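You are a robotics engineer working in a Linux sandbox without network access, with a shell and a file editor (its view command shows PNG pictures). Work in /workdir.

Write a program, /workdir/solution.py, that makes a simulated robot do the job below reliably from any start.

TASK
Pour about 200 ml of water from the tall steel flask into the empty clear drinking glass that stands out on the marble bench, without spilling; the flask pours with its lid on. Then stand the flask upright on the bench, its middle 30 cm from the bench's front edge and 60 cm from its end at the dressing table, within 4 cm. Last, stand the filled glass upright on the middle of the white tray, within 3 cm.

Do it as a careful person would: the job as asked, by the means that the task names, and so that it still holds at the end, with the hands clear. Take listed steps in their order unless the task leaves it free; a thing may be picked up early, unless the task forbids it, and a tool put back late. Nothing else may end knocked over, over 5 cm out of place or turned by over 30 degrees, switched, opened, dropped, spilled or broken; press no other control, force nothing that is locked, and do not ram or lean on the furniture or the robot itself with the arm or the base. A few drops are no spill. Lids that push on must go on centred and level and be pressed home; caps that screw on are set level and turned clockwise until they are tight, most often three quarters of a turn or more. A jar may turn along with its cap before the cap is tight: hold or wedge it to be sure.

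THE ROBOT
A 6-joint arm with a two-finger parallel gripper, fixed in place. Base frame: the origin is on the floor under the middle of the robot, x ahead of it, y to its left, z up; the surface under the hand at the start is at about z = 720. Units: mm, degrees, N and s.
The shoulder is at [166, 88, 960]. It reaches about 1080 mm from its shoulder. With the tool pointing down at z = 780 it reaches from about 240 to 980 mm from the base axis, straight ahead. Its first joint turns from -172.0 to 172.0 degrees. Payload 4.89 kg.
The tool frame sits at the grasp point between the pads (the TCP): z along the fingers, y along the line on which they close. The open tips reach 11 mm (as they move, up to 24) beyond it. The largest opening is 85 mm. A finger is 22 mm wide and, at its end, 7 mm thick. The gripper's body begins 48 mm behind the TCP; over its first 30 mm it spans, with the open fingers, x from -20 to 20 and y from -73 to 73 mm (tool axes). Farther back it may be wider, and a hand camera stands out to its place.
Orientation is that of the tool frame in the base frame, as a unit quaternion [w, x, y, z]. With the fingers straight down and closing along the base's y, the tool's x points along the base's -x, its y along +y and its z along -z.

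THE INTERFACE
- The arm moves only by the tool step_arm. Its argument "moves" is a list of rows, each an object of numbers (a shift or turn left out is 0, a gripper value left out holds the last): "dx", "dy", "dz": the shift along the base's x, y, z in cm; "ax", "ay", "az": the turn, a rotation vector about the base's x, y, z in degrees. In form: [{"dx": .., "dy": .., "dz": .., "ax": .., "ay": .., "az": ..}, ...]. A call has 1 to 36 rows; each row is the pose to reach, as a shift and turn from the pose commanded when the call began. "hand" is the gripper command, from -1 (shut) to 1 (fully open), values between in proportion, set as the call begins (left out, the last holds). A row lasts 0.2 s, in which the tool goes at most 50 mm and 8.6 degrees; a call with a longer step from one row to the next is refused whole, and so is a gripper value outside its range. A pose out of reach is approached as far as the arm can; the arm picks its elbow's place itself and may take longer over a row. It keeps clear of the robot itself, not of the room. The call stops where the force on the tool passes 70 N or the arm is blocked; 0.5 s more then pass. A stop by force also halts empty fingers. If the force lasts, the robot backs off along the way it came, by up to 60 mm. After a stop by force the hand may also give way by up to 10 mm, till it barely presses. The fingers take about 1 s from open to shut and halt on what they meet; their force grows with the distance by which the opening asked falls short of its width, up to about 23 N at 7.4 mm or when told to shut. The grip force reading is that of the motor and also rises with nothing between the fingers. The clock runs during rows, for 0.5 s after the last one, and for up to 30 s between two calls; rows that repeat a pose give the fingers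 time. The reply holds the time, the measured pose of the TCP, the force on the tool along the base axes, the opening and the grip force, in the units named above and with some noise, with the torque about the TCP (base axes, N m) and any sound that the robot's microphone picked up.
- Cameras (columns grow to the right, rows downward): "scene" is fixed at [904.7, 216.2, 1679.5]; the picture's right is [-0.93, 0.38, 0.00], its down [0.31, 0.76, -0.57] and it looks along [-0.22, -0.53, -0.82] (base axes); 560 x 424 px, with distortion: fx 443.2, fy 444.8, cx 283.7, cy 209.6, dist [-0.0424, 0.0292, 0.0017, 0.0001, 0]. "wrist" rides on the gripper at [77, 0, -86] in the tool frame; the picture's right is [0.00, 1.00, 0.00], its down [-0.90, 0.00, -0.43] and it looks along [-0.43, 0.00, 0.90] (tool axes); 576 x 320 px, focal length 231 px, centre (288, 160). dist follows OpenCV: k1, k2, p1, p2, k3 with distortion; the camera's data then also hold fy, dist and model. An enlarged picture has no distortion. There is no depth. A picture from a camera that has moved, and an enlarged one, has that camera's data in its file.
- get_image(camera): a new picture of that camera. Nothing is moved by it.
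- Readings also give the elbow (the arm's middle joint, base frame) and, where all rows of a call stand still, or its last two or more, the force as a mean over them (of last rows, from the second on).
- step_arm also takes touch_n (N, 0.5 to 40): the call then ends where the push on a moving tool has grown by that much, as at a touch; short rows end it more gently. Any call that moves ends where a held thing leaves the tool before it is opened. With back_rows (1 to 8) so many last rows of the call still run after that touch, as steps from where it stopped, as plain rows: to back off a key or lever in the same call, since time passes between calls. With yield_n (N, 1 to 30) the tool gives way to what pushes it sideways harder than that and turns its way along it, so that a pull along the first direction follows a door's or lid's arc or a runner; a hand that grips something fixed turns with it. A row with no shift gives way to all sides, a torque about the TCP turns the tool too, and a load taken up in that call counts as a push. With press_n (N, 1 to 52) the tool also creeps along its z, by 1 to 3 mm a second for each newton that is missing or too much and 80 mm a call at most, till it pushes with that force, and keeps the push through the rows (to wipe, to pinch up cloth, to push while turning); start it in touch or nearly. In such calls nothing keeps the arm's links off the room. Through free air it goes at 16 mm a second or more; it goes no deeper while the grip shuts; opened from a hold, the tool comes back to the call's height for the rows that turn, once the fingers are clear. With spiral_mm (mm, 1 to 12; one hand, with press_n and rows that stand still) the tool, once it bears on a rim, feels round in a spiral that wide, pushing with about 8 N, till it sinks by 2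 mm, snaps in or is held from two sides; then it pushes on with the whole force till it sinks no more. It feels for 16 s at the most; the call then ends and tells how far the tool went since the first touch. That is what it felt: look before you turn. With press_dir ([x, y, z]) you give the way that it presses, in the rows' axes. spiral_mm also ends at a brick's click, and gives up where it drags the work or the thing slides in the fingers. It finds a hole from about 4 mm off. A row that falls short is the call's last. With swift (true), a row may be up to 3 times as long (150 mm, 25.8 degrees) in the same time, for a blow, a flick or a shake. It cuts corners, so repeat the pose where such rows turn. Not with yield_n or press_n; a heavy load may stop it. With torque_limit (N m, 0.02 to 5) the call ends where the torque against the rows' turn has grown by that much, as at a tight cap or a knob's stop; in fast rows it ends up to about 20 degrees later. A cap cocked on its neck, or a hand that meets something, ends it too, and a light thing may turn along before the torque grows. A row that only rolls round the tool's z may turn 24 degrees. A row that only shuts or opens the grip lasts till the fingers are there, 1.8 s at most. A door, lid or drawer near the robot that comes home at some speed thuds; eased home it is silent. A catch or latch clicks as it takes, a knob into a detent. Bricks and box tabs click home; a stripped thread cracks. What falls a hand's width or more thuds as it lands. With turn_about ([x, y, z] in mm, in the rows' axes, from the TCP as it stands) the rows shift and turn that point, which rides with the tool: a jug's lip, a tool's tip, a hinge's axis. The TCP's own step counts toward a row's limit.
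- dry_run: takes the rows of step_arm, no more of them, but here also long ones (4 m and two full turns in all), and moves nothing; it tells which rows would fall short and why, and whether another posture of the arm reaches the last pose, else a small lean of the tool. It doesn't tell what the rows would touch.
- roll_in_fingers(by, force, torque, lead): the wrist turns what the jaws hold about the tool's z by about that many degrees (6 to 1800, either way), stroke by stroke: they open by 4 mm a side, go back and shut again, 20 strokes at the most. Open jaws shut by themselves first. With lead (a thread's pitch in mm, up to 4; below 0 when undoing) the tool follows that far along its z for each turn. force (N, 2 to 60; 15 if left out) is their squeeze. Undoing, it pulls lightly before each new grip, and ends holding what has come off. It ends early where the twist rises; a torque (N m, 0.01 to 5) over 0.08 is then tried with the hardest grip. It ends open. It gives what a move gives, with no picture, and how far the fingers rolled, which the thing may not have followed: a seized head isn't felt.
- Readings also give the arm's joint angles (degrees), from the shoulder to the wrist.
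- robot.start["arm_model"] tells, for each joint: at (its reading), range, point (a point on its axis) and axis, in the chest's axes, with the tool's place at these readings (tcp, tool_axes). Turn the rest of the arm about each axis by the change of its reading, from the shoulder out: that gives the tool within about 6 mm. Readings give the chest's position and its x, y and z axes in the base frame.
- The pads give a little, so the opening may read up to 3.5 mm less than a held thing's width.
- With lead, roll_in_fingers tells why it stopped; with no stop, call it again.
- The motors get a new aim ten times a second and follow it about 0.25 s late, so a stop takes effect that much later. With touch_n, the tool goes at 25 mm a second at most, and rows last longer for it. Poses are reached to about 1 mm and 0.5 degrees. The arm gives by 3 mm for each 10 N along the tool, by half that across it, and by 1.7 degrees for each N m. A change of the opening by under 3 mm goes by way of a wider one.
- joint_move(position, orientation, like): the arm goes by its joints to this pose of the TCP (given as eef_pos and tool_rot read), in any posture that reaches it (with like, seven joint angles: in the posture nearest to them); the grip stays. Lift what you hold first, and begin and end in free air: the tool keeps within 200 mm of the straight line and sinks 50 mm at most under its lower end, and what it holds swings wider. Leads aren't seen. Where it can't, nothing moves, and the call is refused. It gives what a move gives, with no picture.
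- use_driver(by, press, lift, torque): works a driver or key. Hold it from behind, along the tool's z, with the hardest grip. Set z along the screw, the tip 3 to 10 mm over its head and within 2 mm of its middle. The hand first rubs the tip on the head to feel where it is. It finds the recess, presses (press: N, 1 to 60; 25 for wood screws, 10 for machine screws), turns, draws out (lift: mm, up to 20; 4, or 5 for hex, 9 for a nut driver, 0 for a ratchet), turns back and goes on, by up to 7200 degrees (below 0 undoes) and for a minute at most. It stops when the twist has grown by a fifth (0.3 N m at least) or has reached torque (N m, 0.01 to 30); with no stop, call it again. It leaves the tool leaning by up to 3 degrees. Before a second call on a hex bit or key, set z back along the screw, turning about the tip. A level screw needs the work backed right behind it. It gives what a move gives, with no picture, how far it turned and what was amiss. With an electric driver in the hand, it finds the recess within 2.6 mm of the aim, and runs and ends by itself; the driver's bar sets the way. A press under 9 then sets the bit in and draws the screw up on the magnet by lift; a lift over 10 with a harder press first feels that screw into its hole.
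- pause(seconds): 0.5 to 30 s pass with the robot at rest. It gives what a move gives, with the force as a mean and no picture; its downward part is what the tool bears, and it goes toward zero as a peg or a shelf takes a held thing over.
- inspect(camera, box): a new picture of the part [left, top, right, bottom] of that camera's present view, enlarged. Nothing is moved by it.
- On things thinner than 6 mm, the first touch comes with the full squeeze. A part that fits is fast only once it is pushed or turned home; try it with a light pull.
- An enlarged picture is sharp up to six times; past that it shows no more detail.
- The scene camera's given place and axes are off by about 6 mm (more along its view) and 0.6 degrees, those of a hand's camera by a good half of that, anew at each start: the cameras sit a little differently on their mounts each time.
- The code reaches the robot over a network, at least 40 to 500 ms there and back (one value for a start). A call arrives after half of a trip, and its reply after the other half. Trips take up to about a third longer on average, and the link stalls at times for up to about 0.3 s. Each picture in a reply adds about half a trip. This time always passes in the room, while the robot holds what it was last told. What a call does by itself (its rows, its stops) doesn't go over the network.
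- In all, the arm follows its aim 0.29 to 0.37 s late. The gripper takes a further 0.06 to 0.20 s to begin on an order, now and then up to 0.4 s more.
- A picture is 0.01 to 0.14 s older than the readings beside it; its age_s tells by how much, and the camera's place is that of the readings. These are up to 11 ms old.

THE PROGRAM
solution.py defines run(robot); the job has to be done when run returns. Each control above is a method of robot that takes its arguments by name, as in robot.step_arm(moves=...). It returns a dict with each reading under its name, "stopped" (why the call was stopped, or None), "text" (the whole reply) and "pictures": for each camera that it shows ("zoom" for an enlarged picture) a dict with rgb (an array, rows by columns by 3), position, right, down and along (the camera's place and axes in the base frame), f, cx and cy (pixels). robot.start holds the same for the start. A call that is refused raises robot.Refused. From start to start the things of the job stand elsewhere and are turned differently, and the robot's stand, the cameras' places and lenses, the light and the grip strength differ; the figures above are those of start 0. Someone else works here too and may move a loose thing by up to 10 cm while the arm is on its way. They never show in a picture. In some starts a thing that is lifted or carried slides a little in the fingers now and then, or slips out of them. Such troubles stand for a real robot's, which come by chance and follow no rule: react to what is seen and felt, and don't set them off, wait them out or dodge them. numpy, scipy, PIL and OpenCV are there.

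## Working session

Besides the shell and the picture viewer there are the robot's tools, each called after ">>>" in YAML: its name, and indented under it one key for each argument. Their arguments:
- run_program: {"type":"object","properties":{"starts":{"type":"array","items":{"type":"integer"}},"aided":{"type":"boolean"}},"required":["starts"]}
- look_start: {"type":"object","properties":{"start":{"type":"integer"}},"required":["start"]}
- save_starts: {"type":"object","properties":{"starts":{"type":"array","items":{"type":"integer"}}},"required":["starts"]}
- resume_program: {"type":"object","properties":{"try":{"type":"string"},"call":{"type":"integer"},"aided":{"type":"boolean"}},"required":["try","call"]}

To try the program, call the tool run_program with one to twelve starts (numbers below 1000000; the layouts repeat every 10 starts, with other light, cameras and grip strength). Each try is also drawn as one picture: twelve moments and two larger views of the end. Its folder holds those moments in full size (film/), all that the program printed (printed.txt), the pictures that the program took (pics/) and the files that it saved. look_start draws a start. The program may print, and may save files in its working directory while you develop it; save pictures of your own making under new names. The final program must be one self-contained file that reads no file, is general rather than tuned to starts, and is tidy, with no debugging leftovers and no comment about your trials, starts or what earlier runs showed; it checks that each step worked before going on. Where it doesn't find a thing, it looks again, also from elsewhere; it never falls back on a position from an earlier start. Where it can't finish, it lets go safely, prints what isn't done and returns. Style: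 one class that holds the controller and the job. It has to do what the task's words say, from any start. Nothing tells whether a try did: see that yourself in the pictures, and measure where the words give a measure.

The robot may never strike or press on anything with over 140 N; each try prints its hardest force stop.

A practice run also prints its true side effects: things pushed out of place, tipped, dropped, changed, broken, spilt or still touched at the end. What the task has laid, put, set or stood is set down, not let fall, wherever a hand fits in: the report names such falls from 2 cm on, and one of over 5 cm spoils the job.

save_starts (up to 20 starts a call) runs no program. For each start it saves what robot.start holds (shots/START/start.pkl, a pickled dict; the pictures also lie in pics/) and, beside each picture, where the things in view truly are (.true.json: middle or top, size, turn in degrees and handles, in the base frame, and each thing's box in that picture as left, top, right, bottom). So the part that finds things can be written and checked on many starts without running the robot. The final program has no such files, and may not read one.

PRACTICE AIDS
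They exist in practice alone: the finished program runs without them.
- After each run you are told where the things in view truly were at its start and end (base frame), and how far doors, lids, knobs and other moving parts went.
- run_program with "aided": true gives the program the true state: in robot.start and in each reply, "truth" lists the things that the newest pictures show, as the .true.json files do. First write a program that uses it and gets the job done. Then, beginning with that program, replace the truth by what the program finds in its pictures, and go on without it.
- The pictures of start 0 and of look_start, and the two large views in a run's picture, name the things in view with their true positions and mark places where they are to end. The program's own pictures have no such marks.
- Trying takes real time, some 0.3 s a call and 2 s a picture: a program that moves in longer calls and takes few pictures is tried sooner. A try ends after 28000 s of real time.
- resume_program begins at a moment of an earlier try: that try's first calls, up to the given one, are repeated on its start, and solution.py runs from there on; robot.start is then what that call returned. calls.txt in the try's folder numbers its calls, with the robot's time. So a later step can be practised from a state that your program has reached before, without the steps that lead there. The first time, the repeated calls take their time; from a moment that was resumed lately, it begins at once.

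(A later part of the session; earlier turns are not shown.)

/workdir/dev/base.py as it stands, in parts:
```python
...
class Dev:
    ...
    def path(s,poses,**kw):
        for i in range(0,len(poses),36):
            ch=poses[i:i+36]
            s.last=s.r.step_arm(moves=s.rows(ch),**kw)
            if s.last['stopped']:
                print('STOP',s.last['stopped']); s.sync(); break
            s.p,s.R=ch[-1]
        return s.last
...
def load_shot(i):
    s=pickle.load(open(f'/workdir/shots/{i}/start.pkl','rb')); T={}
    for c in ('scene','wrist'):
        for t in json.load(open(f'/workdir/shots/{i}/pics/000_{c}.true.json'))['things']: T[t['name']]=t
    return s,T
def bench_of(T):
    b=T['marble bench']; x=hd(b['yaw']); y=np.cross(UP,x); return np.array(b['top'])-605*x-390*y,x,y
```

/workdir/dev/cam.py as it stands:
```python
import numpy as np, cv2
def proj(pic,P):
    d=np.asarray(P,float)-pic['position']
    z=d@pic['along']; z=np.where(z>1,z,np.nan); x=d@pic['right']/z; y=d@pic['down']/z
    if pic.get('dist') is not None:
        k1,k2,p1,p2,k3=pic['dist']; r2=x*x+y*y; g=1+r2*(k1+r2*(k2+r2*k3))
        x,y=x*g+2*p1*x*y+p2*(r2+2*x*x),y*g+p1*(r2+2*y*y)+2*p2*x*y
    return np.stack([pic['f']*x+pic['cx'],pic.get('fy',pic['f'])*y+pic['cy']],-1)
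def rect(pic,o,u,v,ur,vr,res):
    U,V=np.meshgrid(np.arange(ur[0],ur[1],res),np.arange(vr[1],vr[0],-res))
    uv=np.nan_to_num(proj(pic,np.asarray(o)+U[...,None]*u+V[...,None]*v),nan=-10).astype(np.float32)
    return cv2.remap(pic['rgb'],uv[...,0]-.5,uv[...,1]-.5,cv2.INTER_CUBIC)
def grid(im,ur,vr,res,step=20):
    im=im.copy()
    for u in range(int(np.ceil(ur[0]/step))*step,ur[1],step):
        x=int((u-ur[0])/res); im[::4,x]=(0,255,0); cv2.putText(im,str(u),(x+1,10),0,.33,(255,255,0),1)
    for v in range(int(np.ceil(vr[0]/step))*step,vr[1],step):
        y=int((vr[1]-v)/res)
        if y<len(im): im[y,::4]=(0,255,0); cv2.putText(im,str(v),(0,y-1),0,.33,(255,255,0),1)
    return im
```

View /tmp/m.png

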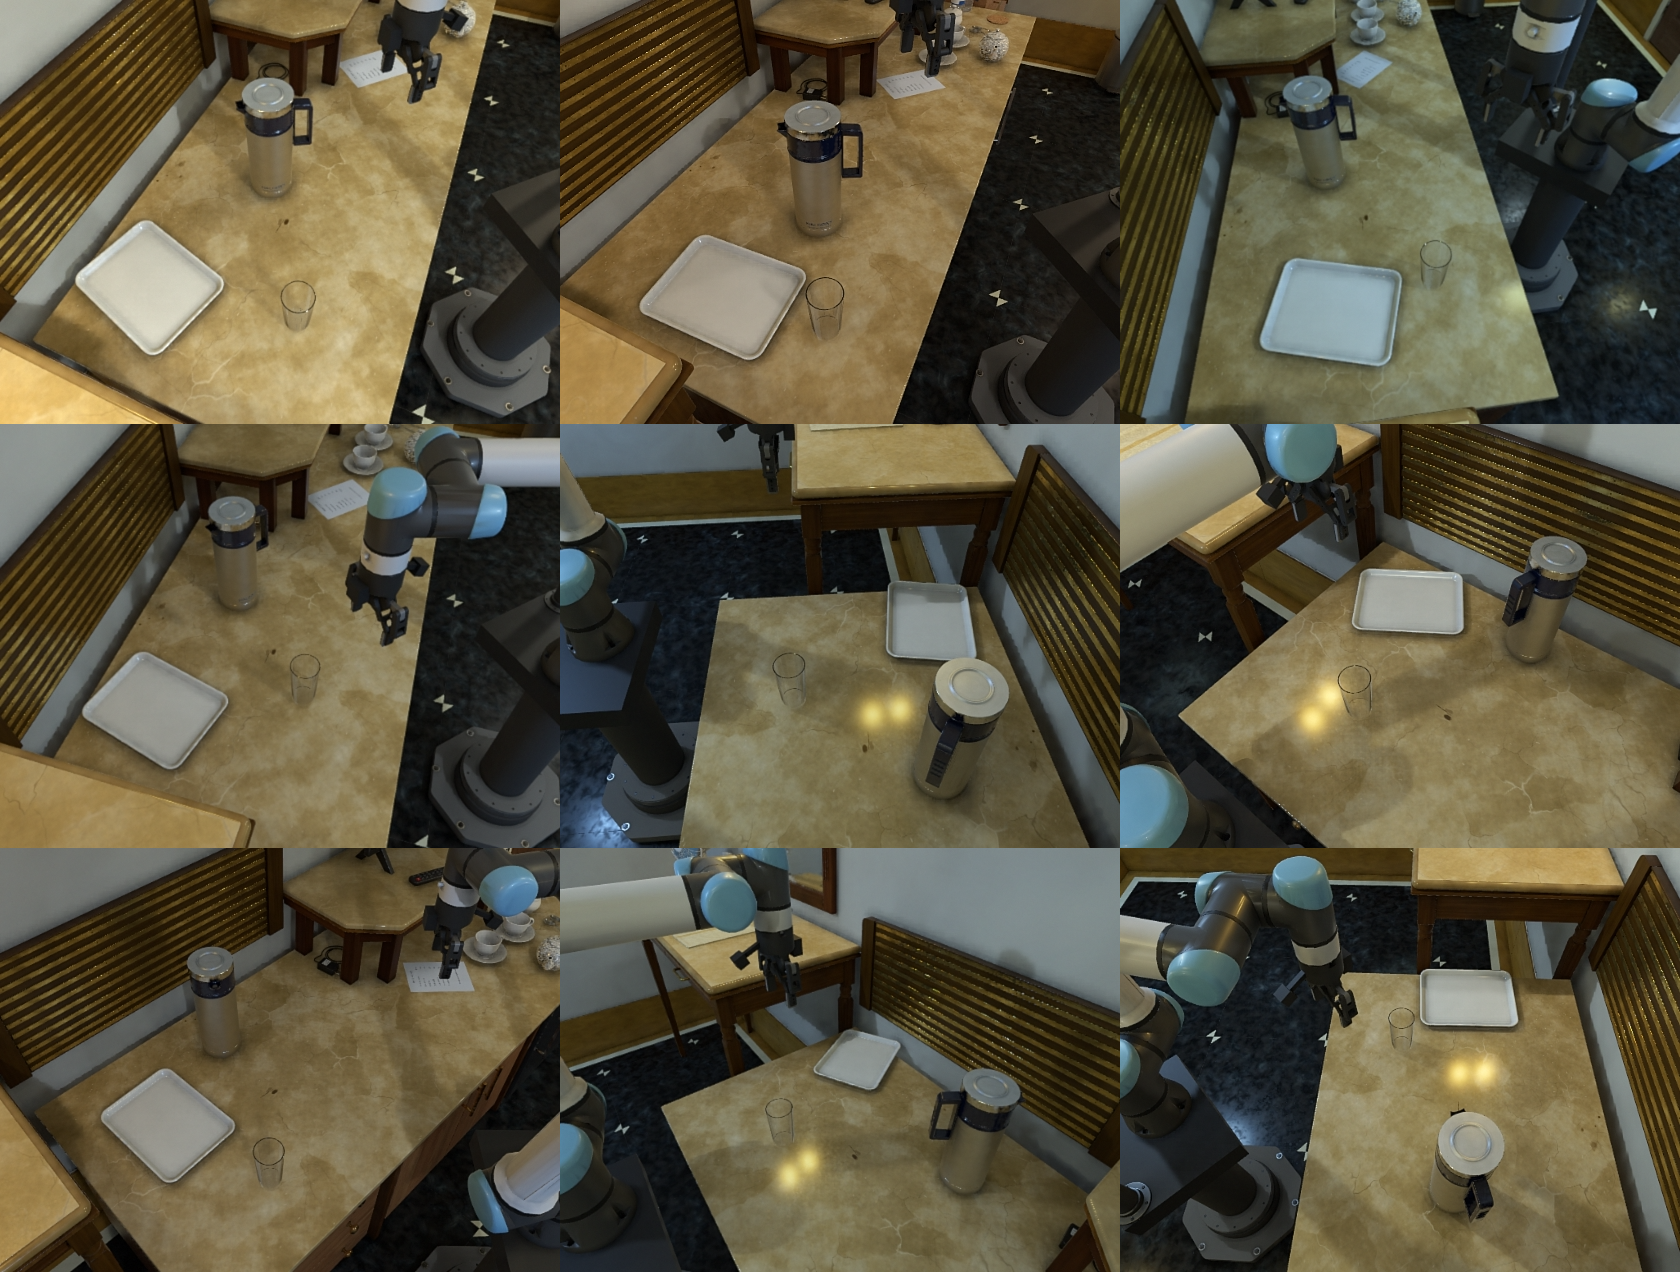

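View /tmp/m2.png

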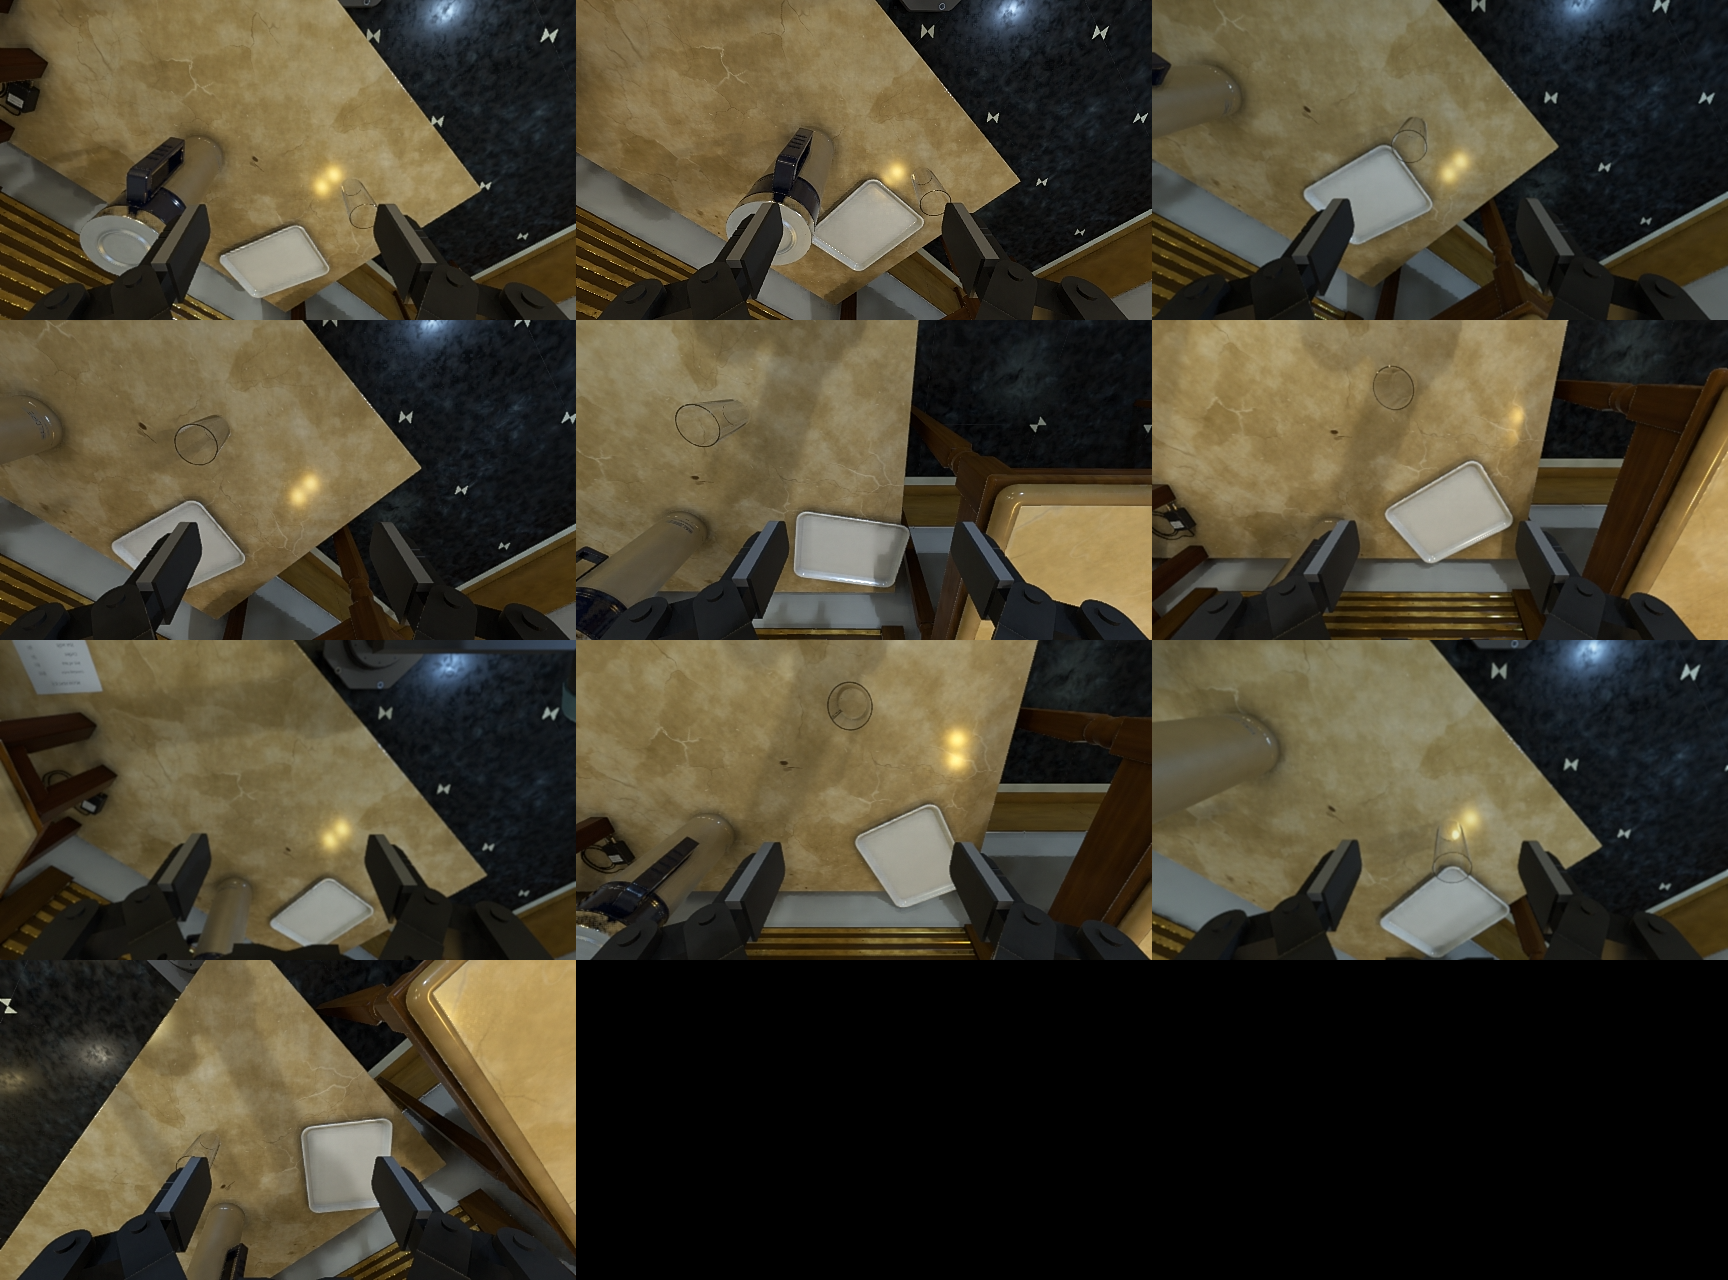

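```bash
cd /workdir/dev; cat > /tmp/a.py <<'E'
import sys; sys.path.insert(0,'/workdir/dev')
from base import *
np.set_printoptions(precision=0,suppress=True,linewidth=200)
az=lambda p:(round(float(np.degrees(np.arctan2(p[1],p[0])))),round(float(np.hypot(p[0],p[1]))))
for i in range(20):
    s,T=load_shot(i); o,x,y=bench_of(T); c=s['pictures']['scene']; P=np.array(c['position']); a=np.array(c['along']); F=P+a*(720-P[2])/a[2]
    b=lambda p:np.array([(np.array(p)-o)@x,(np.array(p)-o)@y])
    print(i,'tcp',az(s['eef_pos']),round(s['eef_pos'][2]),'focus',az(F),'flask',az(T['steel flask']['centre']),'glass',az(T['drinking glass']['centre']),'tray',az(T['white tray']['centre']),'corner',az(o),'goal',az(o+600*x+300*y),'| tray',b(T['white tray']['centre']),'flask',b(T['steel flask']['centre']),'cam',b(P),round(P[2]-720))
E
python /tmp/a.py; cat kin.py; ls ../runs/012_start24; cat ../runs/012_start24/calls.txt | head
```

```text
0 tcp (-32, 560) 1184 focus (-32, 766) flask (-39, 814) glass (-9, 749) tray (-18, 1082) corner (18, 796) goal (-36, 669) | tray [224. 606.] flask [628. 450.] cam [-82. 127.] 960
1 tcp (-34, 560) 1192 focus (-39, 708) flask (-36, 745) glass (-12, 713) tray (-19, 929) corner (11, 735) goal (-44, 710) | tray [201. 424.] flask [489. 325.] cam [-163.  -29.] 801
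2 tcp (-7, 536) 1188 focus (-33, 586) flask (-47, 778) glass (-11, 641) tray (-17, 878) corner (20, 729) goal (-39, 613) | tray [253. 468.] flask [684. 468.] cam [-123.  346.] 882
3 tcp (-13, 639) 1139 focus (-40, 791) flask (-47, 933) glass (-24, 721) tray (-23, 1088) corner (13, 777) goal (-40, 713) | tray [261. 601.] flask [693. 522.] cam [-337.  105.] 1151
4 tcp (12, 533) 1146 focus (4, 671) flask (-25, 914) glass (-17, 555) tray (4, 909) corner (34, 374) goal (-33, 724) | tray [143. 597.] flask [598. 518.] cam [976. 288.] 870
5 tcp (6, 531) 1187 focus (1, 710) flask (-16, 906) glass (-3, 479) tray (5, 825) corner (56, 374) goal (-30, 587) | tray [232. 611.] flask [561. 661.] cam [734. -83.] 921
6 tcp (-51, 485) 1186 focus (-39, 791) flask (-35, 1001) glass (-10, 670) tray (-16, 971) corner (18, 796) goal (-36, 669) | tray [242. 490.] flask [530. 625.] cam [ -75. -289.] 1185
7 tcp (3, 561) 1157 focus (13, 882) flask (-24, 884) glass (1, 507) tray (11, 926) corner (54, 444) goal (-23, 609) | tray [189. 650.] flask [717. 549.] cam [996. -25.] 816
8 tcp (-28, 527) 1084 focus (-23, 689) flask (-53, 789) glass (-19, 708) tray (-14, 974) corner (11, 735) goal (-44, 710) | tray [109. 426.] flask [722. 371.] cam [958. 256.] 981
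9 tcp (46, 542) 1174 focus (53, 695) flask (13, 904) glass (17, 635) tray (39, 895) corner (65, 329) goal (6, 782) | tray [211. 579.] flask [582. 461.] cam [1047.  280.] 781
10 tcp (-27, 492) 1114 focus (-8, 721) flask (-39, 814) glass (-9, 749) tray (-18, 1082) corner (18, 796) goal (-36, 669) | tray [224. 606.] flask [628. 450.] cam [956. 638.] 912
11 tcp (-24, 561) 1142 focus (-42, 768) flask (-36, 744) glass (-12, 713) tray (-19, 929) corner (11, 735) goal (-44, 710) | tray [201. 425.] flask [490. 324.] cam [-189. -136.] 698
12 tcp (-18, 553) 1089 focus (-51, 575) flask (-47, 778) glass (-11, 641) tray (-17, 878) corner (20, 729) goal (-39, 613) | tray [253. 468.] flask [684. 468.] cam [-253.  263.] 736
13 tcp (-8, 557) 1156 focus (-52, 835) flask (-47, 933) glass (-24, 721) tray (-23, 1088) corner (13, 777) goal (-40, 713) | tray [261. 601.] flask [693. 522.] cam [-509.  168.] 988
14 tcp (4, 561) 1180 focus (6, 587) flask (-25, 914) glass (-17, 555) tray (4, 909) corner (34, 374) goal (-33, 724) | tray [143. 597.] flask [598. 518.] cam [1011.  489.] 820
15 tcp (30, 500) 1102 focus (11, 743) flask (-16, 906) glass (-3, 479) tray (5, 825) corner (56, 374) goal (-30, 587) | tray [232. 611.] flask [561. 661.] cam [989.  85.] 819
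16 tcp (10, 560) 1158 focus (-6, 875) flask (-35, 1001) glass (-10, 670) tray (-16, 971) corner (18, 796) goal (-36, 669) | tray [242. 490.] flask [530. 625.] cam [1204.  438.] 1206
17 tcp (2, 560) 1178 focus (-25, 768) flask (-24, 884) glass (1, 507) tray (11, 926) corner (54, 444) goal (-23, 609) | tray [189. 650.] flask [717. 549.] cam [-282.  126.] 774
18 tcp (15, 560) 1100 focus (-20, 763) flask (-53, 789) glass (-19, 708) tray (-14, 974) corner (11, 735) goal (-44, 710) | tray [109. 426.] flask [722. 371.] cam [941.  54.] 978
19 tcp (0, 500) 1137 focus (12, 766) flask (14, 904) glass (17, 635) tray (39, 895) corner (65, 329) goal (6, 782) | tray [211. 579.] flask [582. 461.] cam [-231.  223.] 884
import numpy as np
from scipy.spatial.transform import Rotation as Rot
def axrot(a,t):
    K=np.array([[0,-a[2],a[1]],[a[2],0,-a[0]],[-a[1],a[0],0]]); return np.eye(3)+np.sin(t)*K+(1-np.cos(t))*K@K
class Kin:
    def __init__(s,start):
        m=start['arm_model']; s.idx=[0,1,3,4,5,6]
        s.at=np.array(m['at'])[s.idx]; s.rng=np.array(m['range'])[s.idx]
        o=np.array(start['chest position']); A=np.array(start['chest axes']).T
        s.pt=np.array(m['point'])[s.idx]@A.T+o; s.ax=np.array(m['axis'])[s.idx]@A.T
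        s.ax/=np.linalg.norm(s.ax,axis=1)[:,None]
        s.tcp=A@np.array(m['tcp'])+o; s.R0=A@np.array(m['tool_axes']).T
    def fk(s,q):
        R=np.eye(3); t=np.zeros(3); P=[];A=[]
        for i in range(6):
            P.append(R@s.pt[i]+t); A.append(R@s.ax[i])
            Ri=axrot(s.ax[i],np.radians(q[i]-s.at[i])); t=t+R@(s.pt[i]-Ri@s.pt[i]); R=R@Ri
        return R@s.tcp+t,R@s.R0,np.array(P),np.array(A)
    def ik(s,p,R,q):
        q=np.array(q,float)
        for it in range(100):
            t,Rt,P,A=s.fk(q)
            e=np.r_[p-t,200*Rot.from_matrix(R@Rt.T).as_rotvec()]
            if np.linalg.norm(e)<0.05: return q
            J=np.r_[np.cross(A,t-P).T,200*A.T]
            dq=np.degrees(J.T@np.linalg.solve(J@J.T+25*np.eye(6),e)); q+=dq*min(1,20/np.abs(dq).max())
        return None
    def allik(s,p,R,n=40):
        rg=np.random.default_rng(0); out=[]
        for k in range(n):
            q0=rg.uniform(s.rng[:,0],s.rng[:,1]); q0[0]=np.degrees(np.arctan2(p[1],p[0]));q0[1]=10;q0[2]=80
            q=s.ik(p,R,q0)
            if q is None: continue
            q=(q-s.rng.mean(1)+180)%360-180+s.rng.mean(1)
            if (q<s.rng[:,0]).any() or (q>s.rng[:,1]).any(): continue
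            if not any(np.abs(q-o).max()<1 for o in out): out.append(q)
        return out
    def seven(s,q): return [float(x) for x in (q[0],q[1],0,q[2],q[3],q[4],q[5])]
calls.txt
film
film.png
pics
printed.txt
solution.py
1 4.5 s joint_move
2 6.4 s step_arm
3 9.3 s step_arm
4 16.5 s step_arm
5 18.8 s step_arm
6 21.7 s step_arm
7 21.9 s get_image
8 26.5 s step_arm
9 32.7 s step_arm
10 39.0 s step_arm
```

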